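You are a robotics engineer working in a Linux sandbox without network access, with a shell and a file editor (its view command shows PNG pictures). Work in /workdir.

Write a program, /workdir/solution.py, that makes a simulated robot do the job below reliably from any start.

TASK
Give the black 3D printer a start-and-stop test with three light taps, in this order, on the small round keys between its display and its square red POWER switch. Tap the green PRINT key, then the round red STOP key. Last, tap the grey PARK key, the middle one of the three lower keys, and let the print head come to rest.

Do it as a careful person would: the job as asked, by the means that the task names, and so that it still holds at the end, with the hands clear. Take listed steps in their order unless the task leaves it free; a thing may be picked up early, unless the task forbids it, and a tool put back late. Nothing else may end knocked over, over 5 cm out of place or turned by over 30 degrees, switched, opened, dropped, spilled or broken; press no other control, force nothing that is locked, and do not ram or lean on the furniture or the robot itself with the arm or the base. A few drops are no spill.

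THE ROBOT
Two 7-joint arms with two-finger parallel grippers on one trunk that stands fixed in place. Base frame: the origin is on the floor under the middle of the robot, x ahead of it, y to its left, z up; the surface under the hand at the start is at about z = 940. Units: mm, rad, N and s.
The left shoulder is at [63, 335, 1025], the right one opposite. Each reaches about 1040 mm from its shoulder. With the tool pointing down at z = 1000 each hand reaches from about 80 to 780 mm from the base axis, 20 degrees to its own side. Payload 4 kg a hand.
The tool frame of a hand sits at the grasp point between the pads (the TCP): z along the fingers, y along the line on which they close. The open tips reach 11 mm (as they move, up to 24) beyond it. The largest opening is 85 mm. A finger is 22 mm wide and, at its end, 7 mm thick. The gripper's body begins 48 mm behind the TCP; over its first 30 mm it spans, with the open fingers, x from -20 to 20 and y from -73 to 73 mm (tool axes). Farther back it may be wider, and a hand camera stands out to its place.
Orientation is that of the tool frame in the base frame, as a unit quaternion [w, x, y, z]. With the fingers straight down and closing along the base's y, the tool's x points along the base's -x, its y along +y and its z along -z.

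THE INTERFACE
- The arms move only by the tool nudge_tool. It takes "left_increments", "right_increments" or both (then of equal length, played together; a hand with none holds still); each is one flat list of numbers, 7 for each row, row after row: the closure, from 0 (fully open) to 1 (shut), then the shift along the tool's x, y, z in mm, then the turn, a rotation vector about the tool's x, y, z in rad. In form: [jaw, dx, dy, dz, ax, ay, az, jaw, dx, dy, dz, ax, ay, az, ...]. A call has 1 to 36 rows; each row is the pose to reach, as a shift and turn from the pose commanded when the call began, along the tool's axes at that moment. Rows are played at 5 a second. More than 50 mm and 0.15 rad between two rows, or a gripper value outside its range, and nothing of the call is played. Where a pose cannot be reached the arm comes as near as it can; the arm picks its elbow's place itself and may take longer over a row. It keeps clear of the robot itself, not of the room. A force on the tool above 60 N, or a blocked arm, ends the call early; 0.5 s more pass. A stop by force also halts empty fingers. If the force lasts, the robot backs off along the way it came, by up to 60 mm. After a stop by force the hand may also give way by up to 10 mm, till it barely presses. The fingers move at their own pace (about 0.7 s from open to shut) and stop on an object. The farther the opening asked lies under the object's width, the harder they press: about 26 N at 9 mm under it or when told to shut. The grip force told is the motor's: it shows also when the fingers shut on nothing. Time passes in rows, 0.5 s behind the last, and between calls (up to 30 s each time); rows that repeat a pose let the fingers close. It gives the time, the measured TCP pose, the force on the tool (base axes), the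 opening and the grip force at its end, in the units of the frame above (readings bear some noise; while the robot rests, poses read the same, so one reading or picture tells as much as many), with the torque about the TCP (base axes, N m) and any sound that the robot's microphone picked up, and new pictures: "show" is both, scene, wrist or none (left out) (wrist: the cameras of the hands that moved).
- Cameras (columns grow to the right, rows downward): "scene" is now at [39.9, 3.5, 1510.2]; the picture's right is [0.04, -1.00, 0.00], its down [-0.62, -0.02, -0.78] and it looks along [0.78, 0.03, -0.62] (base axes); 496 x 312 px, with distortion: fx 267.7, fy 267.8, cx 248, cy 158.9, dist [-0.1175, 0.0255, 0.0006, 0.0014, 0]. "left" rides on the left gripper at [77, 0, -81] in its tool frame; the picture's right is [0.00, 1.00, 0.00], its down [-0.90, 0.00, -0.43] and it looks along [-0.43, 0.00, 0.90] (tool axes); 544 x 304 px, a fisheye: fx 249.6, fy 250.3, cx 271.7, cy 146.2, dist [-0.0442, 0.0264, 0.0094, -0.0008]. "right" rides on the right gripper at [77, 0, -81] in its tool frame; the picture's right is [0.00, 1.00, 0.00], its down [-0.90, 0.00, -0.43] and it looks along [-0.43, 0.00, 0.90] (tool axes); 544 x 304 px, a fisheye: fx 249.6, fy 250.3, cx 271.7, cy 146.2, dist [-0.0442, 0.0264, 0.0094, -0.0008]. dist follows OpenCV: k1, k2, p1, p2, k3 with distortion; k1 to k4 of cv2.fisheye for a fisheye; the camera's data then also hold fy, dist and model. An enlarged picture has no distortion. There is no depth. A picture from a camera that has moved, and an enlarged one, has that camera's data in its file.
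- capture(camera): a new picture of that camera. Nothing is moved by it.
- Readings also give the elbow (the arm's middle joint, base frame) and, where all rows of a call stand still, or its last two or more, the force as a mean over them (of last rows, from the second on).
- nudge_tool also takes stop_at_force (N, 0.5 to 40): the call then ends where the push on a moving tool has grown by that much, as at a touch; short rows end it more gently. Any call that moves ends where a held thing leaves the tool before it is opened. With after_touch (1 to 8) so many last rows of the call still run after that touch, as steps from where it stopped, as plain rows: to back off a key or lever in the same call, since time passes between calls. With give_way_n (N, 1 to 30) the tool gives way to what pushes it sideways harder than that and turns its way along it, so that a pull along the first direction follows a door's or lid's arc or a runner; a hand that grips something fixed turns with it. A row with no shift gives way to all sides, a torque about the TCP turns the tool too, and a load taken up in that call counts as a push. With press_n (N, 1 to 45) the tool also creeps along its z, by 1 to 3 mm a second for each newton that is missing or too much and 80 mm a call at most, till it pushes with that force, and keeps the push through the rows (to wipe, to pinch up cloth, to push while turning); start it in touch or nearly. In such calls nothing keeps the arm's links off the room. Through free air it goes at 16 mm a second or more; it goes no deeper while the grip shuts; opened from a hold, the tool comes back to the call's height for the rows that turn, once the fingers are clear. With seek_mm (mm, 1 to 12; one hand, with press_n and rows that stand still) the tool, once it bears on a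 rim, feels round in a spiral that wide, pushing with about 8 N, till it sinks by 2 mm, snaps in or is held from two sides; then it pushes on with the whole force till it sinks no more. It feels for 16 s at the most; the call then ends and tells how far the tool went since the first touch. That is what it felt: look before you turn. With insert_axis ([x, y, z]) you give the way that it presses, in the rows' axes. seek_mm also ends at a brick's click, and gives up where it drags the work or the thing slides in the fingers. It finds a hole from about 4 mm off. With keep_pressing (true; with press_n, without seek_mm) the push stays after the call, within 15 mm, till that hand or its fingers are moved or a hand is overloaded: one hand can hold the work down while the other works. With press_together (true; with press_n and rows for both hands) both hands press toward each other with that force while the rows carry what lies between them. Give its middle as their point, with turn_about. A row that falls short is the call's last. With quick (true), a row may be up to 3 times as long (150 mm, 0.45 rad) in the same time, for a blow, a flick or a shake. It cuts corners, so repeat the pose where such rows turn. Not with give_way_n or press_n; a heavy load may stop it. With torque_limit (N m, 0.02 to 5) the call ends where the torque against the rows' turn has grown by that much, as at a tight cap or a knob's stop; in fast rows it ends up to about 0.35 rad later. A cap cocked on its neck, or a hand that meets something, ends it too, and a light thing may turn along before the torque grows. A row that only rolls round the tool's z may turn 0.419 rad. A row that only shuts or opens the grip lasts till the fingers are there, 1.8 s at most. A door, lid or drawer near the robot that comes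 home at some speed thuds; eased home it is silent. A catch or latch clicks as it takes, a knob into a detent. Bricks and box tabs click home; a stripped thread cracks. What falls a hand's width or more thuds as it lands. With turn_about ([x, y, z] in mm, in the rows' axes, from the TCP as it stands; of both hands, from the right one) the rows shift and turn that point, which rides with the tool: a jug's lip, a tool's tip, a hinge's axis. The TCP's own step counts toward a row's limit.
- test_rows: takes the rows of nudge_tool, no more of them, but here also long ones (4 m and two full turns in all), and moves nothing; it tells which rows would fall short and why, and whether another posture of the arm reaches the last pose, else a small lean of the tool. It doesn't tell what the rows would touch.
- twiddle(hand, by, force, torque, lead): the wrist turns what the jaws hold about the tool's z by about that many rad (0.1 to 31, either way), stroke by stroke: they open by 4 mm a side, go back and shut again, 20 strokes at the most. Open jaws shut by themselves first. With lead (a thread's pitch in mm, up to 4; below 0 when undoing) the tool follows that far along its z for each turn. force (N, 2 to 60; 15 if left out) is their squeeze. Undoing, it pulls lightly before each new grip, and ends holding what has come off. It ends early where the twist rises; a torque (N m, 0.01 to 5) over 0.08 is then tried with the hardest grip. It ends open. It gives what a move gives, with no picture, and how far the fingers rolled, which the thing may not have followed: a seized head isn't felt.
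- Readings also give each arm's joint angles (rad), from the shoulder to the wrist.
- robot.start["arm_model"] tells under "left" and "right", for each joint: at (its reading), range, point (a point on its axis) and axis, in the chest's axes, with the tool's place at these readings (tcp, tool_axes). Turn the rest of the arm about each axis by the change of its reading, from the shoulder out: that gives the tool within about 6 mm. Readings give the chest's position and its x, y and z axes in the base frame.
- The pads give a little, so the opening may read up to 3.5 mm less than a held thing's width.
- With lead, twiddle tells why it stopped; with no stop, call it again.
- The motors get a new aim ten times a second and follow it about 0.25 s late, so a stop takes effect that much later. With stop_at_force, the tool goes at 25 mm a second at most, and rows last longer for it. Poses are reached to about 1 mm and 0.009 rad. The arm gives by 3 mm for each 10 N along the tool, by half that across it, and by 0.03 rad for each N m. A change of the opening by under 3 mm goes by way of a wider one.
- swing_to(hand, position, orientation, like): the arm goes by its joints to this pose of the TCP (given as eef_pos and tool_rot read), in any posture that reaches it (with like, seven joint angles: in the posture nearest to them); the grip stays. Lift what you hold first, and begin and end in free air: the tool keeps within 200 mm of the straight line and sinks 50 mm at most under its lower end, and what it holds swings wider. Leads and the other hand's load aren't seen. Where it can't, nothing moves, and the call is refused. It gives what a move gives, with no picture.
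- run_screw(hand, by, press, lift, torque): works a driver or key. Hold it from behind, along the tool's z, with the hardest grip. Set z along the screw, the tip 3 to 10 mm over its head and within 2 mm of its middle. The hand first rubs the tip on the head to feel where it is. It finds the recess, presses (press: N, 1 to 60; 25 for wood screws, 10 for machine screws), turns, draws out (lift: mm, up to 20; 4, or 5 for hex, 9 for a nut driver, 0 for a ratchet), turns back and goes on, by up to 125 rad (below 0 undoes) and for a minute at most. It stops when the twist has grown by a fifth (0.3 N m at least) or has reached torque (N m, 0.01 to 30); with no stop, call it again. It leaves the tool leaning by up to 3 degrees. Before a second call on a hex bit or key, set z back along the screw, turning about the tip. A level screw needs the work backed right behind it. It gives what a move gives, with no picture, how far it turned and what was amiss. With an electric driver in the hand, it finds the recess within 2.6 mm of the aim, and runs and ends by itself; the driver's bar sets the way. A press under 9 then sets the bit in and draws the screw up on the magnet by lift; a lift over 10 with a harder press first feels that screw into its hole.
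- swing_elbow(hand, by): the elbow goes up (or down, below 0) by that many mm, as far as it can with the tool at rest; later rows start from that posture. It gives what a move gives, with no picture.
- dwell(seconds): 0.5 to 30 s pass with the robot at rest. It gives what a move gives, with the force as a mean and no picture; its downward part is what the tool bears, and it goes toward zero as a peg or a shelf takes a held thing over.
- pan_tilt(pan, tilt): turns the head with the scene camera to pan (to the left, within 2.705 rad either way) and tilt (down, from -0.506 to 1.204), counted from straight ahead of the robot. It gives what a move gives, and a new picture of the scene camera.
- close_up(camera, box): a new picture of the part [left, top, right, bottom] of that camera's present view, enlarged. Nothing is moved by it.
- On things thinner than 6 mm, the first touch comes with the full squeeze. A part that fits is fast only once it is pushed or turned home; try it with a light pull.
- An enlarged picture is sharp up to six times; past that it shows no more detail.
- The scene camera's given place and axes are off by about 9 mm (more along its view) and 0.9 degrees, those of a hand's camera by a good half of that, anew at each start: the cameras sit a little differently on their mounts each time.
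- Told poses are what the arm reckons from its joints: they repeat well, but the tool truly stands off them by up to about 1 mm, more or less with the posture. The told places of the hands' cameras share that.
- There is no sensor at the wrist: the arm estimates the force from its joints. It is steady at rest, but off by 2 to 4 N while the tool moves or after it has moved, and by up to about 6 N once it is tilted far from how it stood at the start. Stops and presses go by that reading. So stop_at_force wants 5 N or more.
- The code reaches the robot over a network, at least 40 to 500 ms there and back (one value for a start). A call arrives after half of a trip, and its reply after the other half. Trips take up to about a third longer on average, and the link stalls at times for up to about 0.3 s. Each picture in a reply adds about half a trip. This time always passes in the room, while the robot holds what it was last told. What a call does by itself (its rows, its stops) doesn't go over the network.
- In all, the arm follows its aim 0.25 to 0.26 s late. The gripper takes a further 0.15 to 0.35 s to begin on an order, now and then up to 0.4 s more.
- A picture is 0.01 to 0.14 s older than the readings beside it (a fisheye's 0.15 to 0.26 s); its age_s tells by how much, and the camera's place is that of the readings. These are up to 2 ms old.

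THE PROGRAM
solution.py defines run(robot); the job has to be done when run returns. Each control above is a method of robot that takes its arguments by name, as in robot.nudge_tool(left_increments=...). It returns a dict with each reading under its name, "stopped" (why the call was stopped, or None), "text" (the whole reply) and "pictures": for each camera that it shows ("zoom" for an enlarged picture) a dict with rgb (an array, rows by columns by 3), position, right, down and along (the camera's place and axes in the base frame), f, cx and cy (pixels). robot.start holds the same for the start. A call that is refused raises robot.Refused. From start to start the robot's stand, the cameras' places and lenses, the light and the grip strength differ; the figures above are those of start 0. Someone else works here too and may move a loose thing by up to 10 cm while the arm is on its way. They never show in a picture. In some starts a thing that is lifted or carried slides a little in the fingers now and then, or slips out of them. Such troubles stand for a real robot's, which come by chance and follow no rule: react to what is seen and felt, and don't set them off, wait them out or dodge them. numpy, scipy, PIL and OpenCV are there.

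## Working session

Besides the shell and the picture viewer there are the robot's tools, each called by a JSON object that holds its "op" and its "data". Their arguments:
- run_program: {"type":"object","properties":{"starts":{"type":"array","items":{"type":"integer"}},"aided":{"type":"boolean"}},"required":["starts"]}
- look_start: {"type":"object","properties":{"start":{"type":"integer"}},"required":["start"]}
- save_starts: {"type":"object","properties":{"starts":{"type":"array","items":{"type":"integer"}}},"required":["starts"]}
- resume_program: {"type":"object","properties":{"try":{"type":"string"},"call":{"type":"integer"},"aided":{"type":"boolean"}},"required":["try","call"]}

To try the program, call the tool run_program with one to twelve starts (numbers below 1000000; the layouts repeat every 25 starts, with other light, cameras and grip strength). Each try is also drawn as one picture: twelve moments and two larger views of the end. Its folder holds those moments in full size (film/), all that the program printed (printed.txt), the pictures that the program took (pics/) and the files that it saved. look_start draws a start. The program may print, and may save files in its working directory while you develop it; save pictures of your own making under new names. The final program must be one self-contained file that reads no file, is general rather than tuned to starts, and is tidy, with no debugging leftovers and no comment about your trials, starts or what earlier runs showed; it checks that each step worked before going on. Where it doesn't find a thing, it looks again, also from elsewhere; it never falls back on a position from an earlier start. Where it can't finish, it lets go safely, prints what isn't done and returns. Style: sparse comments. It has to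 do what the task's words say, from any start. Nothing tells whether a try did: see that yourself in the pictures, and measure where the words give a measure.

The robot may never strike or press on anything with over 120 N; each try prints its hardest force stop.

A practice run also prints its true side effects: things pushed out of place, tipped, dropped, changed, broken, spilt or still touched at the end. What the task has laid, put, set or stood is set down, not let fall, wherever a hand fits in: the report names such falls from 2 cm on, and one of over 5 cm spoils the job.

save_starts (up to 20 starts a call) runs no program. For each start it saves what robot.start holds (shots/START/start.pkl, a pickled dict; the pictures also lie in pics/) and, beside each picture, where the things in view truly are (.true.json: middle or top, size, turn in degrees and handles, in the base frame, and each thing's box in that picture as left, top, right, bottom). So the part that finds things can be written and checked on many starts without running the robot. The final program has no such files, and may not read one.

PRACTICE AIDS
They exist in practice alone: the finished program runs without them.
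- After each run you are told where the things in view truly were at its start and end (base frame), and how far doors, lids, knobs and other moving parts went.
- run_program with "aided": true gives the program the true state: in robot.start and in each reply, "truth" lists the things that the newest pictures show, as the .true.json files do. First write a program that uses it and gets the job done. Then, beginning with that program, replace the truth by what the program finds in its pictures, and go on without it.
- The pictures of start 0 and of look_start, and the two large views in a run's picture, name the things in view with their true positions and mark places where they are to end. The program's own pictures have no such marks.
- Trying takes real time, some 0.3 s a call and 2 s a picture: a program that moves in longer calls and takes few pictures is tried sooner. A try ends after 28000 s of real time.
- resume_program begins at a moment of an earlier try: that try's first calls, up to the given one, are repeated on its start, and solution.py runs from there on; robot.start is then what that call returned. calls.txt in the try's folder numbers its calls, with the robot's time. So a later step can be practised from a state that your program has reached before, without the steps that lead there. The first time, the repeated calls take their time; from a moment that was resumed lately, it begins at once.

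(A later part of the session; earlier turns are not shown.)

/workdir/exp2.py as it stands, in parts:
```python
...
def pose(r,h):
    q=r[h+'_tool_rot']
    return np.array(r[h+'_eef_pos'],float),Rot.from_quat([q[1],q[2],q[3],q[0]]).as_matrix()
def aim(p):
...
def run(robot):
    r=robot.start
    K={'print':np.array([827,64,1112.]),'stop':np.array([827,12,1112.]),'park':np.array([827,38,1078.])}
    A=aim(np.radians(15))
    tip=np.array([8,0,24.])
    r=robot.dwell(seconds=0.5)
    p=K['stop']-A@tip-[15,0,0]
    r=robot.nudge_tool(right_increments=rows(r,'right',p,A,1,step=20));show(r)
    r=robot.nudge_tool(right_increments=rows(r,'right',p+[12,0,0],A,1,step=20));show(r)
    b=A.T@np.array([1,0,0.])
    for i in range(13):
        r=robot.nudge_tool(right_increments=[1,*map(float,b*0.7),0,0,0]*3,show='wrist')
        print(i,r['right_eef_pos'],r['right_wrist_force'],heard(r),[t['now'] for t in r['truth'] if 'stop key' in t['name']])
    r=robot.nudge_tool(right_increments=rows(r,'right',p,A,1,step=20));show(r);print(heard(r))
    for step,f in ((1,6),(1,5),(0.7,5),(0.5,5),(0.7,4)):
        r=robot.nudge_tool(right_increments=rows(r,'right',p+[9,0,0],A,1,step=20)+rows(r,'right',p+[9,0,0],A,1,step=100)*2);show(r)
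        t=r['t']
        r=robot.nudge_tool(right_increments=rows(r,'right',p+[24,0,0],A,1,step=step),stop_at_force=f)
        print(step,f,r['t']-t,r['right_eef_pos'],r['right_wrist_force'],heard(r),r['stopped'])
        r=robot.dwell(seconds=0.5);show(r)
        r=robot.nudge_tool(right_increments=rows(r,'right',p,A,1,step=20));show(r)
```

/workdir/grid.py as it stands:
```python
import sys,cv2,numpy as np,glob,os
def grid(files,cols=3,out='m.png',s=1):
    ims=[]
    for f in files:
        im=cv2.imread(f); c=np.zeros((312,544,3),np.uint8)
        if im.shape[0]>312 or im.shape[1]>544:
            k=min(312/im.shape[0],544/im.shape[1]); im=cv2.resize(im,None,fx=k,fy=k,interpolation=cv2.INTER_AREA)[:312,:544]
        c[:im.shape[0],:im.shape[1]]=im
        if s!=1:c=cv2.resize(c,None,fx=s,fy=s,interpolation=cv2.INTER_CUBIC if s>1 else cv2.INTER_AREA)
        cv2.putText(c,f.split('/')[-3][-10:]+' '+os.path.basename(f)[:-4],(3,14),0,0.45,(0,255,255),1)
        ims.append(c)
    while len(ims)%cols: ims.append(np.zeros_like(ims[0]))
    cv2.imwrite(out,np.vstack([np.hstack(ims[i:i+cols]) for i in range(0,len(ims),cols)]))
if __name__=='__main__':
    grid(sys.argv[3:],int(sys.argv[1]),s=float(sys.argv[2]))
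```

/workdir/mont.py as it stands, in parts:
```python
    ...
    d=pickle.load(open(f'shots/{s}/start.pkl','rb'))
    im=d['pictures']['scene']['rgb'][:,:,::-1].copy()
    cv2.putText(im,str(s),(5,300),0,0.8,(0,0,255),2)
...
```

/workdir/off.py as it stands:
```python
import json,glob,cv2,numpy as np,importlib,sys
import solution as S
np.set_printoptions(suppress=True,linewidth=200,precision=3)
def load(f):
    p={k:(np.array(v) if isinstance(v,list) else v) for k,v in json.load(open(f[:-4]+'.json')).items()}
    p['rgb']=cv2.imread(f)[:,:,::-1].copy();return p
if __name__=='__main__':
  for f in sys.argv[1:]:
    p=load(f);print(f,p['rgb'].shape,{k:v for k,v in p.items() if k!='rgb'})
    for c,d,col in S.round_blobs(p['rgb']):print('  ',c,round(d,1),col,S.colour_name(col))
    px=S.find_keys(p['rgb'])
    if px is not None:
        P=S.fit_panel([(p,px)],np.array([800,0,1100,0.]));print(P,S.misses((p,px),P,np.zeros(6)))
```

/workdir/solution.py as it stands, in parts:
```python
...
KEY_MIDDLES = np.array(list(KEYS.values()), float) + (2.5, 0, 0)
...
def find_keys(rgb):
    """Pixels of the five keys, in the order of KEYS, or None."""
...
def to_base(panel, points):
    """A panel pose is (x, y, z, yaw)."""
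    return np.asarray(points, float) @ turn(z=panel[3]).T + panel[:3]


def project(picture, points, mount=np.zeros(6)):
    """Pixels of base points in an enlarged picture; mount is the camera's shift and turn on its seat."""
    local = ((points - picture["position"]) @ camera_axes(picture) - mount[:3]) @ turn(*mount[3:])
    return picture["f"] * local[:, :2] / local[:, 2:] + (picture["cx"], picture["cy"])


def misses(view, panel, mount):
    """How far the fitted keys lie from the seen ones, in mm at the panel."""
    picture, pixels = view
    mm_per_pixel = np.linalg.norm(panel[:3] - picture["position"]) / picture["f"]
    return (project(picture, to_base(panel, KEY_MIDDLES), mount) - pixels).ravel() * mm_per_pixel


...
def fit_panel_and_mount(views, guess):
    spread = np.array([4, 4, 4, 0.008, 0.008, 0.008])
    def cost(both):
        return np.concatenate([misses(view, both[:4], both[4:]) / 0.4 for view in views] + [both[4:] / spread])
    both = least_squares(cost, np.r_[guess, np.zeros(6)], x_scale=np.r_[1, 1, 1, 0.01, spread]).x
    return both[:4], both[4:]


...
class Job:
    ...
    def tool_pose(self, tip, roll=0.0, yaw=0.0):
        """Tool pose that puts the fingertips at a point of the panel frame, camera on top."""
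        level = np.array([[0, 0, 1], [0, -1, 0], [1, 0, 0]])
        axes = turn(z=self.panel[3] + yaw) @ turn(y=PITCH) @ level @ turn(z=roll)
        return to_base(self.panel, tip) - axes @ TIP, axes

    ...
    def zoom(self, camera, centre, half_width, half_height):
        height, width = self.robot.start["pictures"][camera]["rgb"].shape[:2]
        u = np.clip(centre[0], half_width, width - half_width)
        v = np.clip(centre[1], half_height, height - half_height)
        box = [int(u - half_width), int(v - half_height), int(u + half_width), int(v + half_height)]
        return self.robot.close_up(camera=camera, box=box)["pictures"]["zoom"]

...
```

```bash
cd /workdir; cat > an.py <<'E'
from off import *
from scipy.optimize import least_squares
T={0:[827,38,1078,0],1:[877,-12,1078,0],2:[827,-12,1078,0],5:[827,-12,1078,0]}
for s,t in T.items():
    V=[]
    for f in sorted(glob.glob(f'runs/008_start{s}/pics/*zoom.png')):
        p=load(f)
        if p['position'][0]<200: continue
        px=S.find_keys(p['rgb']); V.append((p,px))
    V=V[:4];t=np.array(t,float)
    def mk(k): return [({**p,'f':p['f']*(1+k)},px) for p,px in V]
    r=least_squares(lambda m:np.concatenate([S.misses(v,t,m) for v in V]),np.zeros(6),x_scale=[1,1,1,.01,.01,.01]);print(s,'true pose',r.x,np.sqrt(np.mean(r.fun**2)))
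    r=least_squares(lambda m:np.concatenate([S.misses(v,t,m[:6]) for v in mk(m[6])]),np.zeros(7),x_scale=[1,1,1,.01,.01,.01,.01]);print(s,'true pose+f',r.x,np.sqrt(np.mean(r.fun**2)))
    r=least_squares(lambda m:np.concatenate([S.misses(v,t+m[7:],m[:6]) for v in mk(m[6])]),np.zeros(11),x_scale=[1,1,1,.01,.01,.01,.01,1,1,1,.01]);print(s,'free+f',r.x,np.sqrt(np.mean(r.fun**2)))
    print('   sd',np.sqrt(np.diag(np.linalg.inv(r.jac.T@r.jac)))*0.1)
E
python3 an.py; python3 grid.py 4 0.75 $(ls runs/008_start2/pics/*zoom.png) $(ls runs/008_start5/pics/*zoom.png | head -8)
```

```text
0 true pose [-5.813 -0.513  2.29   0.001 -0.001 -0.009] 0.46557876461223147
0 true pose+f [-5.778 -0.144 -0.711  0.002 -0.001 -0.009  0.015] 0.4619080581524653
0 free+f [-7.524  1.8   -0.076 -0.    -0.002 -0.004 -0.001 -3.951  1.8    0.147  0.009] 0.07242027535274384
   sd [0.142 0.655 1.029 0.001 0.    0.001 0.004 0.9   0.081 0.067 0.002]
1 true pose [-0.656  7.033  2.98  -0.     0.001 -0.005] 0.23404652598312378
1 true pose+f [-0.66   6.849  3.857 -0.001  0.001 -0.005 -0.004] 0.2333994437592064
1 free+f [-0.148  4.586  6.03  -0.001  0.003 -0.01  -0.004  2.561 -0.803  0.687  0.008] 0.06740927201522937
   sd [0.124 0.608 0.891 0.001 0.001 0.001 0.004 0.866 0.083 0.072 0.003]
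2 true pose [-0.528  7.669  7.88   0.011  0.002  0.004] 0.4211668044683127
2 true pose+f [-0.546  7.767  7.431  0.011  0.002  0.004  0.002] 0.42103822058069496
2 free+f [-1.008  0.433 14.471  0.009  0.     0.004  0.002 11.069  0.922 -0.559  0.008] 0.10350130889274006
   sd [0.113 0.644 0.816 0.001 0.001 0.001 0.004 0.881 0.087 0.075 0.002]
5 true pose [-8.347 -0.585  4.911  0.006 -0.003 -0.002] 0.12899957423699054
5 true pose+f [-8.348 -0.686  5.384  0.006 -0.003 -0.002 -0.002] 0.12865011710156518
5 free+f [-8.513 -0.527  5.616  0.006 -0.001 -0.005 -0.004  0.08  -0.115 -0.261  0.011] 0.08456696828106477
   sd [0.131 0.571 0.86  0.001 0.001 0.001 0.004 0.817 0.075 0.068 0.002]
```

View /workdir/m.png

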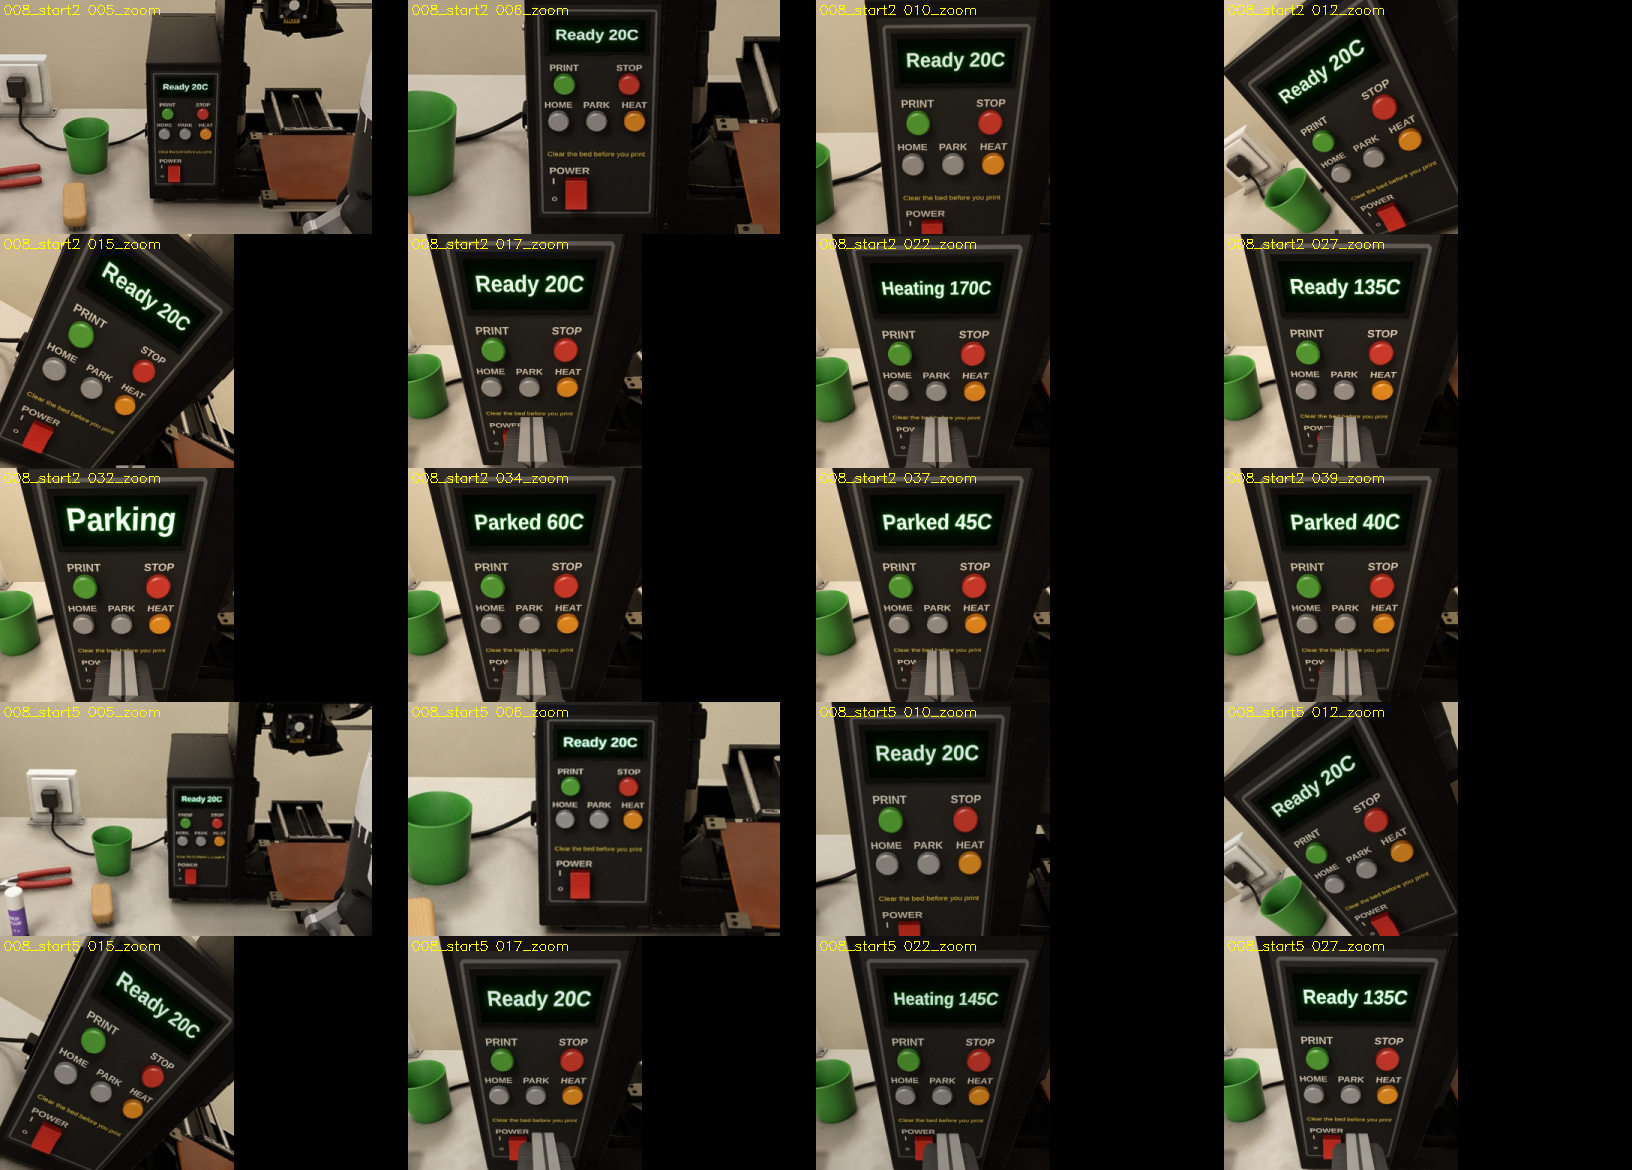

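```bash
cd /workdir; cat > sim.py <<'E'
import numpy as np, pickle, solution as S, kin
from types import SimpleNamespace as N
rng=np.random.default_rng(0)
job=S.Job(N(start=kin.d)); 
def design(name,views):
    err=[]
    for it in range(150):
        job.panel=np.array([827,38,1078,0.]);m=rng.normal(size=6)*[4,4,5,.006,.006,.006];V=[]
        for v in views:
            p,R=job.tool_pose(*v);C=R@job.camera_turn
            pic=dict(position=p+R@job.camera_offset,right=C[:,0],down=C[:,1],along=C[:,2],f=600.,cx=272,cy=272)
            px=S.project({**pic,'position':pic['position']+rng.normal(size=3)*0.5},S.to_base(job.panel,S.KEY_MIDDLES),m)+rng.normal(size=(5,2))*0.3
            V.append((pic,px))
        P,M=S.fit_panel_and_mount(V,job.panel+[5,5,5,0]);err.append(P-job.panel)
    print(name,np.std(err,axis=0))
a=(-110,0,45)
design('old',[(S.FAR,0,0),(a,.6,.2),(a,-.6,-.2),(S.HOVER,0,0)])
design('anti',[(S.FAR,0,0),(a,.6,-.35),(a,-.6,.35),(S.HOVER,0,0)])
design('2x2',[(S.FAR,0,0),(a,.5,.35),(a,-.5,.35),(a,-.5,-.35),(a,.5,-.35),(S.HOVER,0,0)])
D=[(S.FAR,0,0),(a,.2,.4),(a,-.8,.4),(a,-.6,-.35),(a,.6,-.35),(S.HOVER,0,0)]
design('2x2b',D)
for P in ([827,38,1078,0.],[877,-12,1078,0]):
    job.panel=np.array(P);q=np.array(S.ELBOW_UP)
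    for v in D:
        q=kin.ik(*job.tool_pose(*v),q);pts=kin.fk(q)[2];print(v,q,pts[3],pts[5])
E
python3 sim.py
```

```text
old [6.07 0.83 0.64 0.01]
anti [3.47 0.5  2.81 0.01]
2x2 [0.7  0.53 0.55 0.01]
2x2b [0.72 0.46 0.53 0.01]
((-180, 0, 70), 0, 0) [ 0.95  0.47  0.    1.69  1.69  0.91 -2.11] [ 175.13 -178.62 1400.09] [ 322.81   38.1  1226.65]
((-110, 0, 45), 0.2, 0.4) [ 0.6   0.47 -0.    1.79  2.7   0.46 -2.99] [ 219.65 -228.35 1400.56] [ 417.73  -86.6  1201.74]
((-110, 0, 45), -0.8, 0.4) [ 0.58  0.46  0.    1.79  2.73  0.45 -2.02] [ 219.76 -232.01 1401.48] [ 421.15  -93.19 1203.92]
((-110, 0, 45), -0.6, -0.35) [ 0.93  0.79 -0.    1.16  1.42  1.21 -1.29] [ 242.62  -93.04 1320.65] [ 411.27  144.82 1203.01]
((-110, 0, 45), 0.6, -0.35) [ 0.94  0.81  0.    1.12  1.41  1.22 -2.47] [ 245.25  -87.22 1314.23] [ 414.4   153.37 1203.05]
((-60, 0, 25), 0, 0) [ 0.76  0.68  0.    1.45  1.8   0.76 -2.13] [ 255.79 -149.79 1350.7 ] [ 442.81   38.1  1181.65]
((-180, 0, 70), 0, 0) [ 0.79  0.46  0.    1.71  1.81  0.78 -2.15] [ 194.14 -201.76 1402.39] [ 372.81  -11.89 1226.65]
((-110, 0, 45), 0.2, 0.4) [ 0.44  0.5  -0.    1.73  3.04  0.4  -3.26] [ 245.28 -248.56 1393.65] [ 467.72 -136.59 1201.7 ]
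((-110, 0, 45), -0.8, 0.4) [ 0.43  0.5   0.    1.72  3.08  0.39 -2.29] [ 245.66 -251.85 1394.17] [ 471.14 -143.18 1203.88]
((-110, 0, 45), -0.6, -0.35) [ 0.81  0.78 -0.    1.19  1.47  1.1  -1.29] [ 266.62 -119.83 1325.07] [ 461.27   94.82 1203.01]
((-110, 0, 45), 0.6, -0.35) [ 0.82  0.8   0.    1.15  1.46  1.11 -2.47] [ 269.36 -114.21 1319.13] [ 464.4   103.37 1203.05]
((-60, 0, 25), 0, 0) [ 0.63  0.7   0.    1.43  1.89  0.65 -2.15] [ 281.01 -174.76 1347.41] [ 492.81  -11.89 1181.65]
```

```bash
cd /workdir; python3 - <<'E'
s=open('sim.py').read()
i=s.index("design('old'");j=s.index("for P in")
s=s[:i]+"""D=[(S.FAR,0,0),(a,.35,.15),(a,-.7,.15),(a,-.7,-.45),(a,.5,-.45),(S.HOVER,0,0)]
design('2x2c',D)
"""+s[j:]
open('sim.py','w').write(s)
E
python3 sim.py
cat > disp.py <<'E'
from off import *
import pickle
def rect(rgb,px):
    flat=-S.KEY_MIDDLES[:,1:]
    H,_=cv2.findHomography((flat+(45,100))*5,px)
    return cv2.warpPerspective(rgb,H,(450,250),flags=cv2.INTER_LINEAR|cv2.WARP_INVERSE_MAP)
ims=[]
for s in (2,5,1):
    for f in sorted(glob.glob(f'runs/008_start{s}/pics/*zoom.png'))[5:10]:
        p=load(f);px=S.find_keys(p['rgb']);ims.append(rect(p['rgb'],px)[:,:,::-1])
cv2.imwrite('m.png',cv2.resize(np.vstack([np.hstack(ims[i:i+5]) for i in (0,5,10)]),None,fx=.7,fy=.7))
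E
python3 disp.py
```

```text
2x2c [0.81 0.47 0.52 0.01]
((-180, 0, 70), 0, 0) [ 0.95  0.47  0.    1.69  1.69  0.91 -2.11] [ 175.13 -178.62 1400.09] [ 322.81   38.1  1226.65]
((-110, 0, 45), 0.35, 0.15) [ 0.76  0.53 -0.    1.67  2.01  0.66 -2.63] [ 217.18 -187.22 1388.01] [ 396.14   -7.57 1202.12]
((-110, 0, 45), -0.7, 0.15) [ 0.75  0.52  0.    1.69  2.02  0.65 -1.6 ] [ 216.53 -192.   1390.14] [ 397.69  -15.4  1203.46]
((-110, 0, 45), -0.7, -0.45) [ 0.94  0.87 -0.    1.    1.37  1.33 -1.12] [ 252.52  -72.88 1296.57] [ 423.29  174.16 1203.49]
((-110, 0, 45), 0.5, -0.45) [ 0.95  0.89  0.    0.95  1.36  1.34 -2.3 ] [ 255.69  -66.86 1288.42] [ 427.03  182.43 1202.64]
((-60, 0, 25), 0, 0) [ 0.76  0.68 -0.    1.45  1.8   0.76 -2.13] [ 255.79 -149.79 1350.7 ] [ 442.81   38.1  1181.65]
((-180, 0, 70), 0, 0) [ 0.79  0.46  0.    1.71  1.81  0.78 -2.15] [ 194.14 -201.76 1402.39] [ 372.81  -11.89 1226.65]
((-110, 0, 45), 0.35, 0.15) [ 0.61  0.54 -0.    1.65  2.17  0.55 -2.72] [ 240.65 -209.59 1385.19] [ 446.14  -57.56 1202.11]
((-110, 0, 45), -0.7, 0.15) [ 0.6   0.53  0.    1.66  2.19  0.54 -1.69] [ 240.07 -214.01 1386.93] [ 447.68  -65.39 1203.45]
((-110, 0, 45), -0.7, -0.45) [ 0.83  0.85 -0.    1.04  1.4   1.22 -1.12] [ 276.89 -100.4  1302.78] [ 473.29  124.16 1203.49]
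((-110, 0, 45), 0.5, -0.45) [ 0.84  0.87  0.    1.    1.39  1.23 -2.3 ] [ 280.18  -94.59 1295.23] [ 477.03  132.43 1202.64]
((-60, 0, 25), 0, 0) [ 0.63  0.7  -0.    1.43  1.89  0.65 -2.15] [ 281.02 -174.76 1347.41] [ 492.81  -11.89 1181.65]
```

View /workdir/m.png

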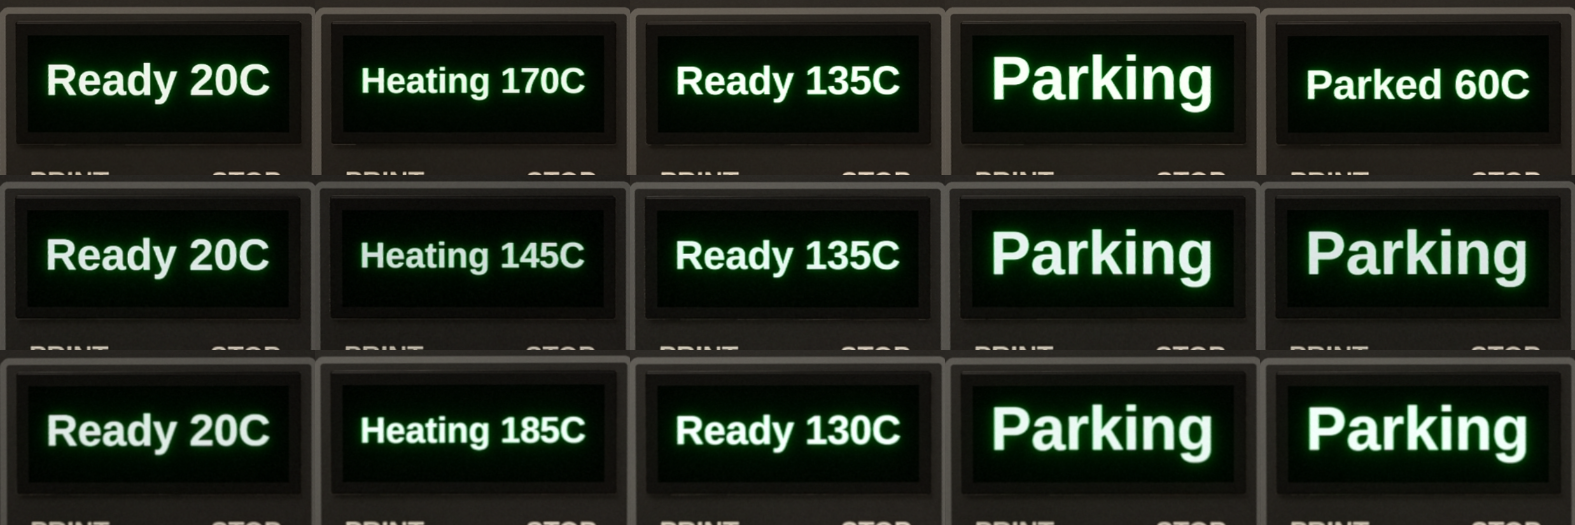

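```bash
cd /workdir; cp solution.py v1.py; cat > solution.py <<'E'
"""Start-and-stop test of the 3D printer: tap PRINT, STOP and PARK with the shut right hand."""
import itertools

import cv2
import numpy as np
from scipy.optimize import least_squares
from scipy.spatial.transform import Rotation

# Panel frame (mm): origin on the face of PARK, x into the panel, y to the left, z up.
KEYS = {"PRINT": (0, 26, 34), "STOP": (0, -26, 34), "HEAT": (0, -31, 0),
        "HOME": (0, 31, 0), "PARK": (0, 0, 0)}
KEY_MIDDLES = np.array(list(KEYS.values()), float) + (2.5, 0, 0)
KEY_DIAMETER = 17.0
DISPLAY_CORNERS = [(5, 36, 87), (5, -36, 87), (5, -36, 62), (5, 36, 62)]
PANEL_MIDDLE = (0, 0, 40)
HEAD_SPACE = (80, -200, 150)

# First word on the display: width in capital heights, has a descender, stands alone.
WORDS = {"Ready": (4.2, True, False), "Heating": (5.1, True, False), "Print": (3.2, False, False),
         "Parking": (5.1, True, True), "Parked": (4.6, False, False)}
TAPS = [("PRINT", ("Heating", "Print")), ("STOP", ("Ready",)), ("PARK", ("Parking", "Parked"))]

TIP = np.array([8.0, 0.0, 24.0])  # leading edge of the shut fingers, tool frame
PITCH = np.radians(15)
ELBOW_UP = [0.95, 0.46, 0.0, 1.68, 1.68, 0.91, -2.1]
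FAR, MIDWAY, NEAR = (-180, 0, 70), (-110, 0, 45), (-60, 0, 25)
OTHER_VIEWPOINTS = [FAR, (-210, 60, 90), (-210, -60, 90)]
SURVEY = [(MIDWAY, 0.35, 0.15), (MIDWAY, -0.7, 0.15), (MIDWAY, -0.7, -0.45), (MIDWAY, 0.5, -0.45), (NEAR, 0, 0)]
STAND_OFF, TAP_DEPTH, TAP_STEP, TAP_FORCE = 6.0, 6.0, 0.8, 5.0
AS_TOLD = np.zeros(6)


class Failed(Exception):
    pass


def turn(x=0.0, y=0.0, z=0.0):
    return Rotation.from_rotvec([x, y, z]).as_matrix()


def camera_axes(picture):
    return np.column_stack([picture["right"], picture["down"], picture["along"]])


def to_base(panel, points):
    """A panel's pose is (x, y, z, yaw)."""
    return np.asarray(points, float) @ turn(z=panel[3]).T + panel[:3]


def project(picture, points, mount=AS_TOLD):
    """Pinhole projection; mount is the camera's shift and turn from its told place."""
    local = ((points - picture["position"]) @ camera_axes(picture) - mount[:3]) @ turn(*mount[3:])
    return picture["f"] * local[..., :2] / local[..., 2:] + (picture["cx"], picture["cy"])


def round_blobs(rgb):
    """Bright round spots as (centre, diameter, colour)."""
    smooth = cv2.GaussianBlur(rgb, (0, 0), 1.0)
    value = smooth.max(axis=2)
    white = np.percentile(value, 99.5)
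    disc = cv2.getStructuringElement(cv2.MORPH_ELLIPSE, (7, 7))
    found = []
    for level in (0.35, 0.45, 0.55, 0.25, 0.65):
        mask = cv2.morphologyEx((value > level * white).astype(np.uint8), cv2.MORPH_OPEN, disc)
        count, labels, stats, centres = cv2.connectedComponentsWithStats(mask)
        for i in range(1, count):
            area = stats[i, cv2.CC_STAT_AREA]
            if not 50 < area < 12000 or any(np.linalg.norm(centres[i] - c) < d / 2 for c, d, _ in found):
                continue
            rows, columns = np.nonzero(labels == i)
            minor, major = 4 * np.sqrt(np.linalg.eigvalsh(np.cov(columns, rows)))
            if minor > 0.6 * major and area > 0.95 * np.pi / 4 * minor * major:
                found.append((centres[i], np.sqrt(minor * major), np.median(smooth[rows, columns], axis=0)))
    return found


def colour_name(colour):
    r, g, b = colour
    if g > 1.15 * r and g > 1.3 * b:
        return "green"
    if r > 1.9 * b and r > g:
        return "red" if g - b < 0.25 * (r - b) else "orange"
    return "grey"


def find_keys(rgb):
    """Pixels of the five keys in the order of KEYS, or None."""
    blobs = {"green": [], "red": [], "orange": [], "grey": []}
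    for centre, diameter, colour in round_blobs(rgb):
        blobs[colour_name(colour)].append((centre, diameter))
    if len(blobs["grey"]) < 2:
        return None
    layout = np.column_stack([-KEY_MIDDLES[:, 1:], np.ones(len(KEYS))])
    for coloured in itertools.product(blobs["green"], blobs["red"], blobs["orange"]):
        affine = np.linalg.solve(layout[:3], np.array([centre for centre, _ in coloured]))
        most, least = np.linalg.svd(affine[:2], compute_uv=False)
        if np.linalg.det(affine[:2]) <= 0 or least < 0.5 * most:
            continue
        size = KEY_DIAMETER * np.sqrt(most * least)
        expected = layout @ affine
        keys = list(coloured) + [min(blobs["grey"], key=lambda blob: np.linalg.norm(blob[0] - place))
                                 for place in expected[3:]]
        if all(np.linalg.norm(centre - place) < 0.8 * size and 0.65 < diameter / size < 1.5
               for (centre, diameter), place in zip(keys, expected)):
            return np.array([centre for centre, _ in keys])
    return None


def misses(views, panel, mount):
    """How far the keys of a posed panel lie from those seen, in mm at the panel."""
    return np.concatenate([
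        (project(picture, to_base(panel, KEY_MIDDLES), mount) - pixels).ravel()
        * np.linalg.norm(panel[:3] - picture["position"]) / picture["f"] for picture, pixels in views])


def fit_panel(views, guess, mount=AS_TOLD):
    """The panel's pose and the worst miss."""
    def cost(panel):
        return np.append(misses(views, panel, mount), 4 * (panel[3] - guess[3]))
    panel = least_squares(cost, guess, x_scale=[1, 1, 1, 0.01]).x
    return panel, np.abs(misses(views, panel, mount)).max()


def fit_panel_and_mount(views, guess):
    """The panel's pose, the hand camera's mount and the worst miss."""
    spread = np.array([5, 5, 5, 0.008, 0.008, 0.008])

    def cost(both):
        return np.append(misses(views, both[:4], both[4:]), 0.4 * both[4:] / spread)
    both = least_squares(cost, np.r_[guess, AS_TOLD], x_scale=np.r_[1, 1, 1, 0.01, spread]).x
    return both[:4], both[4:], np.abs(misses(views, both[:4], both[4:])).max()


def word_shape(picture, panel, mount):
    """Shape of the display's first word, as in WORDS, or None."""
    width, height = 576, 200
    corners = project(picture, to_base(panel, DISPLAY_CORNERS), mount)
    upright = np.float32([(0, 0), (width, 0), (width, height), (0, height)])
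    flat = cv2.warpPerspective(picture["rgb"], cv2.getPerspectiveTransform(np.float32(corners), upright), (width, height))
    light = cv2.GaussianBlur(flat.min(axis=2), (0, 0), 1.5)
    dark, bright = np.percentile(light, (30, 97))
    ink = light > (dark + bright) / 2
    columns = np.flatnonzero(ink.sum(axis=0) > 2)
    if bright < dark + 30 or len(columns) < width / 4:
        return None
    capital = np.flatnonzero(ink[:, columns[0]:columns[0] + 10].any(axis=1))
    size = np.ptp(capital) + 1
    spaces = np.flatnonzero(np.diff(columns) > 0.33 * size)
    end = columns[spaces[0] if len(spaces) else -1]
    lowest = np.flatnonzero(ink[:, columns[0]:end].any(axis=1))[-1]
    return (end - columns[0]) / size, lowest > capital[-1] + 0.15 * size, len(spaces) == 0


def read_display(picture, panel, mount):
    shape = word_shape(picture, panel, mount)
    print("DBG shape", shape)
    for word, known in WORDS.items():
        if shape and abs(shape[0] - known[0]) < 0.4 and shape[1:] == known[1:]:
            return word
    return None


def changed(before, after):
    a, b = (cv2.GaussianBlur(rgb.mean(axis=2), (0, 0), 1.5) for rgb in (before, after))
    print("DBG change", np.mean(np.abs(a / a.mean() - b / b.mean()) > 0.25), np.abs(a / a.mean() - b / b.mean()).max())
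    return np.mean(np.abs(a / a.mean() - b / b.mean()) > 0.25) > 0.001


class Job:
    def __init__(self, robot):
        self.robot = robot
        self.now = robot.start
        self.panel = None
        self.mount = AS_TOLD
        self.at_panel = False
        self.scene = robot.start["pictures"]["scene"]
        self.lens = robot.start["pictures"]["right"]
        position, axes = self.pose("right")
        self.camera_offset = axes.T @ (self.lens["position"] - position)
        self.camera_turn = axes.T @ camera_axes(self.lens)

    def pose(self, hand):
        w, x, y, z = self.now[hand + "_tool_rot"]
        return np.array(self.now[hand + "_eef_pos"], float), Rotation.from_quat([x, y, z, w]).as_matrix()

    def move(self, hand, position, axes, jaw=1.0):
        start, start_axes = self.pose(hand)
        shift = start_axes.T @ (position - start)
        twist = Rotation.from_matrix(start_axes.T @ axes).as_rotvec()
        if np.linalg.norm(shift) < 2 and np.linalg.norm(twist) < 0.025:
            return
        steps = min(int(max(np.linalg.norm(shift) / 25, np.linalg.norm(twist) / 0.12)) + 1, 35)
        rows = [[jaw, *(shift * k / steps), *(twist * k / steps)] for k in [*range(1, steps + 1), steps]]
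        self.now = self.robot.nudge_tool(**{hand + "_increments": np.ravel(rows).tolist()})
        if self.now["stopped"] or np.linalg.norm(self.pose(hand)[0] - position) > 10:
            raise Failed(f"the {hand} hand did not get where it was sent ({self.now['stopped']})")

    def tool_pose(self, tip, roll=0.0, yaw=0.0):
        """Tool pose that puts the fingertips at a point of the panel frame, with the camera on top."""
        level = np.array([[0, 0, 1], [0, -1, 0], [1, 0, 0]])
        axes = turn(z=self.panel[3] + yaw) @ turn(y=PITCH) @ level @ turn(z=roll)
        return to_base(self.panel, tip) - axes @ TIP, axes

    def reach(self, tip, roll=0.0, yaw=0.0):
        self.move("right", *self.tool_pose(tip, roll, yaw))

    def zoom(self, camera, centre, half_width, half_height):
        height, width = self.robot.start["pictures"][camera]["rgb"].shape[:2]
        u = np.clip(centre[0], half_width, width - half_width)
        v = np.clip(centre[1], half_height, height - half_height)
        box = [int(u - half_width), int(v - half_height), int(u + half_width), int(v + half_height)]
        return self.robot.close_up(camera=camera, box=box)["pictures"]["zoom"]

    def hand_view(self):
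        """An enlarged hand picture of the panel with its keys' pixels, or None."""
        position, axes = self.pose("right")
        local = self.camera_turn.T @ (axes.T @ (to_base(self.panel, PANEL_MIDDLE) - position) - self.camera_offset)
        aside = max(np.hypot(*local[:2]), 1e-6)
        centre = self.lens["f"] * np.arctan2(aside, local[2]) * local[:2] / aside + (self.lens["cx"], self.lens["cy"])
        for radius in (75, 100, 160):
            half = min(self.lens["f"] * np.arctan2(radius, np.linalg.norm(local)), 145)
            picture = self.zoom("right", centre, half, half)
            pixels = find_keys(picture["rgb"])
            if pixels is not None:
                return picture, pixels
            print("DBG no keys", radius)
        return None

    def get_ready(self):
        position, axes = self.pose("left")
        self.move("left", np.array([position[0] - 30, max(position[1], 350), position[2] + 20]), axes, jaw=0.0)
        for _ in range(2):
            self.now = self.robot.nudge_tool(right_increments=[1, 0, 0, 0, 0, 0, 0] * 3)
            if self.now["right_finger_gap"] < 3:
                return
        raise Failed("the right fingers did not shut")

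    def scene_view(self, centre):
        """Poses the panel from a part of the head's picture, if it shows there."""
        picture = self.zoom("scene", centre, 76, 48)
        pixels = find_keys(picture["rgb"])
        if pixels is None:
            return False
        ray = camera_axes(picture) @ np.append((pixels[-1] - (picture["cx"], picture["cy"])) / picture["f"], 1)
        depth = picture["f"] * np.linalg.norm(KEY_MIDDLES[0] - KEY_MIDDLES[1]) / np.linalg.norm(pixels[0] - pixels[1])
        guess = np.append(picture["position"] + depth * ray, 0)
        views = [(picture, pixels)]
        closer = self.zoom("scene", project(self.scene, guess[:3]), 42, 26)
        pixels = find_keys(closer["rgb"])
        if pixels is not None:
            views.append((closer, pixels))
        self.panel, miss = fit_panel(views, guess)
        print("DBG scene", len(views), self.panel.round(3), miss)
        return miss < 3

    def find_panel(self):
        tiles = sorted(itertools.product((0, -110, 110), (0, -60, 60)), key=np.linalg.norm)
        for pan, tilt in ((0, 0.5), (0.4, 0.4), (-0.4, 0.6)):
            self.now = self.robot.pan_tilt(pan=pan, tilt=tilt)
            self.scene = self.now["pictures"]["scene"]
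            if any(self.scene_view((self.scene["cx"] + du, self.scene["cy"] + dv)) for du, dv in tiles):
                return
        raise Failed("the printer's keys were not found")

    def face_panel(self):
        position, axes = self.tool_pose(FAR)
        x, y, z, w = Rotation.from_matrix(axes).as_quat().tolist()
        try:
            self.now = self.robot.swing_to(hand="right", position=position.tolist(),
                                           orientation=[w, x, y, z], like=ELBOW_UP)
        except self.robot.Refused:
            # A quarter roll first makes the wrist turn the way that its joint has room for.
            here, downward = self.pose("right")
            self.move("right", here, downward @ turn(z=np.pi / 2))
            self.move("right", position, axes)
        if self.now["stopped"]:
            raise Failed(f"the right hand was stopped on its way ({self.now['stopped']})")
        self.at_panel = True

    def locate(self, viewpoints):
        """Poses the panel anew from the first viewpoint that shows it; returns that view."""
        for viewpoint in viewpoints:
            self.reach(viewpoint)
            view = self.hand_view()
            if view:
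                panel, miss = fit_panel([view], self.panel, self.mount)
                print("DBG locate", self.now["t"], panel.round(3), round(miss, 2))
                if miss < 2:
                    self.panel = panel
                    return view
        raise Failed("the hand camera did not find the keys")

    def survey(self):
        """Rolled and yawed views tell the camera's offset on its mount from the panel's place."""
        for _ in range(3):
            views = [self.locate(OTHER_VIEWPOINTS)]
            for place in SURVEY:
                self.reach(*place)
                view = self.hand_view()
                if view:
                    views.append(view)
            panel, mount, miss = fit_panel_and_mount(views, self.panel)
            print("DBG survey", len(views), panel.round(3), mount.round(3), round(miss, 2))
            if len(views) >= len(SURVEY) and miss < 2:
                self.panel, self.mount = panel, mount
                return
        raise Failed("the keys' place could not be measured")

    def status(self):
        """Looks at the panel again; returns the display's first word, or None."""
        for viewpoint in (NEAR, MIDWAY):
            picture, _ = self.locate([viewpoint, *OTHER_VIEWPOINTS])
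            word = read_display(picture, self.panel, self.mount)
            if word:
                return word
        return None

    def tap(self, key, depth):
        """Creeps onto the key and backs off in the same call; tells whether it clicked."""
        def before_key(x):
            return self.tool_pose(np.add(KEYS[key], (x, 0, 0)))
        self.move("right", *before_key(-STAND_OFF))
        start, axes = self.pose("right")
        marks = [*np.arange(TAP_STEP - STAND_OFF, depth, TAP_STEP), depth, depth, depth - 5, depth - 10]
        rows = [[1, *(axes.T @ (before_key(x)[0] - start)), 0, 0, 0] for x in marks]
        self.now = self.robot.nudge_tool(right_increments=np.ravel(rows).tolist(),
                                         stop_at_force=TAP_FORCE, after_touch=2)
        print("DBG tap", key, self.now["t"], self.now["right_eef_pos"], self.now["stopped"], [l for l in self.now["text"].split("\n") if "heard" in l or "touch" in l])
        return any(line.startswith("heard") and "click" in line for line in self.now["text"].splitlines())

    def press(self, key, answers):
        for attempt in range(3):
            clicked = self.tap(key, TAP_DEPTH + 3 * attempt)
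            word = self.status()
            if word not in answers:
                self.now = self.robot.dwell(seconds=1)
                word = self.status()
            if word in answers or (clicked and word is None):
                print(f"{key} tapped: {'a' if clicked else 'no'} click heard, the display reads {word}")
                return
        raise Failed(f"the printer did not answer to {key}")

    def await_rest(self):
        def head_picture():
            return self.zoom("scene", project(self.scene, to_base(self.panel, HEAD_SPACE)), 76, 56)["rgb"]
        self.reach(FAR)
        for _ in range(20):
            word = read_display(self.locate(OTHER_VIEWPOINTS)[0], self.panel, self.mount)
            before = head_picture()
            self.now = self.robot.dwell(seconds=2)
            if not changed(before, head_picture()) and word in ("Parked", None):
                print(f"The print head is at rest, the display reads {word}")
                return
        raise Failed("the print head was not seen to come to rest")

    def withdraw(self):
        if self.at_panel:
            position, axes = self.pose("right")
            inward = turn(z=self.panel[3])[:, 0]
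            depth = (position - self.tool_pose(FAR)[0]) @ inward
            self.move("right", position - max(depth, 0) * inward, axes)


def run(robot):
    np.set_printoptions(suppress=True, linewidth=200)  # DBG
    job = Job(robot)
    undone = [f"tap {key}" for key, _ in TAPS] + ["see the print head at rest"]
    try:
        job.get_ready()
        job.find_panel()
        job.face_panel()
        job.survey()
        print(f"Before the test the display reads {job.status()}")
        for key, answers in TAPS:
            job.press(key, answers)
            undone.pop(0)
        job.await_rest()
    except (Failed, robot.Refused) as trouble:
        print(f"Not done: {', '.join(undone)}. Reason: {trouble}")
        try:
            job.withdraw()
        except (Failed, robot.Refused) as further:
            print(f"The hand could not be drawn back: {further}")
E
cat > rob.py <<'E'
from off import *
rng=np.random.default_rng(1)
fs=[f for s in (0,1,2,5) for f in sorted(glob.glob(f'runs/008_start{s}/pics/*zoom.png'))[:9]]
bad=0;n=0;errs=[]
for f in fs:
    p=load(f);px=S.find_keys(p['rgb'])
    if px is None: print('none',f);continue
    for k in range(12):
        g=rng.uniform(.5,1.4);c=rng.uniform(.87,1.13,3);bl=rng.uniform(.3,1.5);nz=rng.uniform(0,8);ga=rng.uniform(.8,1.25)
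        im=np.clip(cv2.GaussianBlur(255*(p['rgb']/255.)**ga,(0,0),bl)*g*c+rng.normal(size=p['rgb'].shape)*nz,0,255).astype(np.uint8)
        q=S.find_keys(im);n+=1
        if q is None: bad+=1;print('fail',f,round(g,2),c,round(bl,2),round(nz,1),round(ga,2))
        else: errs.append(np.abs(q-px).max()*52/np.linalg.norm(px[0]-px[1]))
print(bad,n,np.percentile(errs,[50,90,99,100]))
E
python3 rob.py
```

```text
fail runs/008_start1/pics/012_zoom.png 0.53 [0.894 1.121 0.88 ] 1.15 7.5 1.02
fail runs/008_start1/pics/027_zoom.png 1.1 [0.877 1.093 0.898] 0.33 0.6 1.12
fail runs/008_start2/pics/005_zoom.png 1.26 [0.889 1.13  0.88 ] 1.34 5.4 0.96
3 432 [0.116 0.276 0.643 3.578]
```

```bash
cd /workdir; python3 - <<'E'
s=open('solution.py').read()
old=s[s.index('    blobs = {"green"'):s.index('        affine = np.linalg.solve')]
new='''    blobs = round_blobs(rgb)
    layout = np.column_stack([-KEY_MIDDLES[:, 1:], np.ones(len(KEYS))])
    candidates = [[blob for blob in blobs if blob[2] == colour] for colour in ("green", "red", "orange")]
    for coloured in itertools.product(*candidates):
'''
s=s.replace(old,new)
s=s.replace("np.array([centre for centre, _ in coloured])","np.array([blob[0] for blob in coloured])")
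s=s.replace('''        keys = list(coloured) + [min(blobs["grey"], key=lambda blob: np.linalg.norm(blob[0] - place))
                                 for place in expected[3:]]
''','''        keys = [min(blobs, key=lambda blob: np.linalg.norm(blob[0] - place)) for place in expected]
''')
s=s.replace("for (centre, diameter), place in zip","for (centre, diameter, _), place in zip").replace("np.array([centre for centre, _ in keys])","np.array([blob[0] for blob in keys])")
s=s.replace('''                found.append((centres[i], np.sqrt(minor * major), np.median(smooth[rows, columns], axis=0)))
''','''                colour = colour_name(np.median(smooth[rows, columns], axis=0))
                found.append((centres[i], np.sqrt(minor * major), colour))
''')
i=s.index("def colour_name");j=s.index("def find_keys");cn=s[i:j];s=s[:i]+s[j:]
s=s.replace("def round_blobs",cn+"def round_blobs")
open('solution.py','w').write(s)
E
python3 rob.py
```

```text
0 432 [0.117 0.277 0.64  3.578]
```

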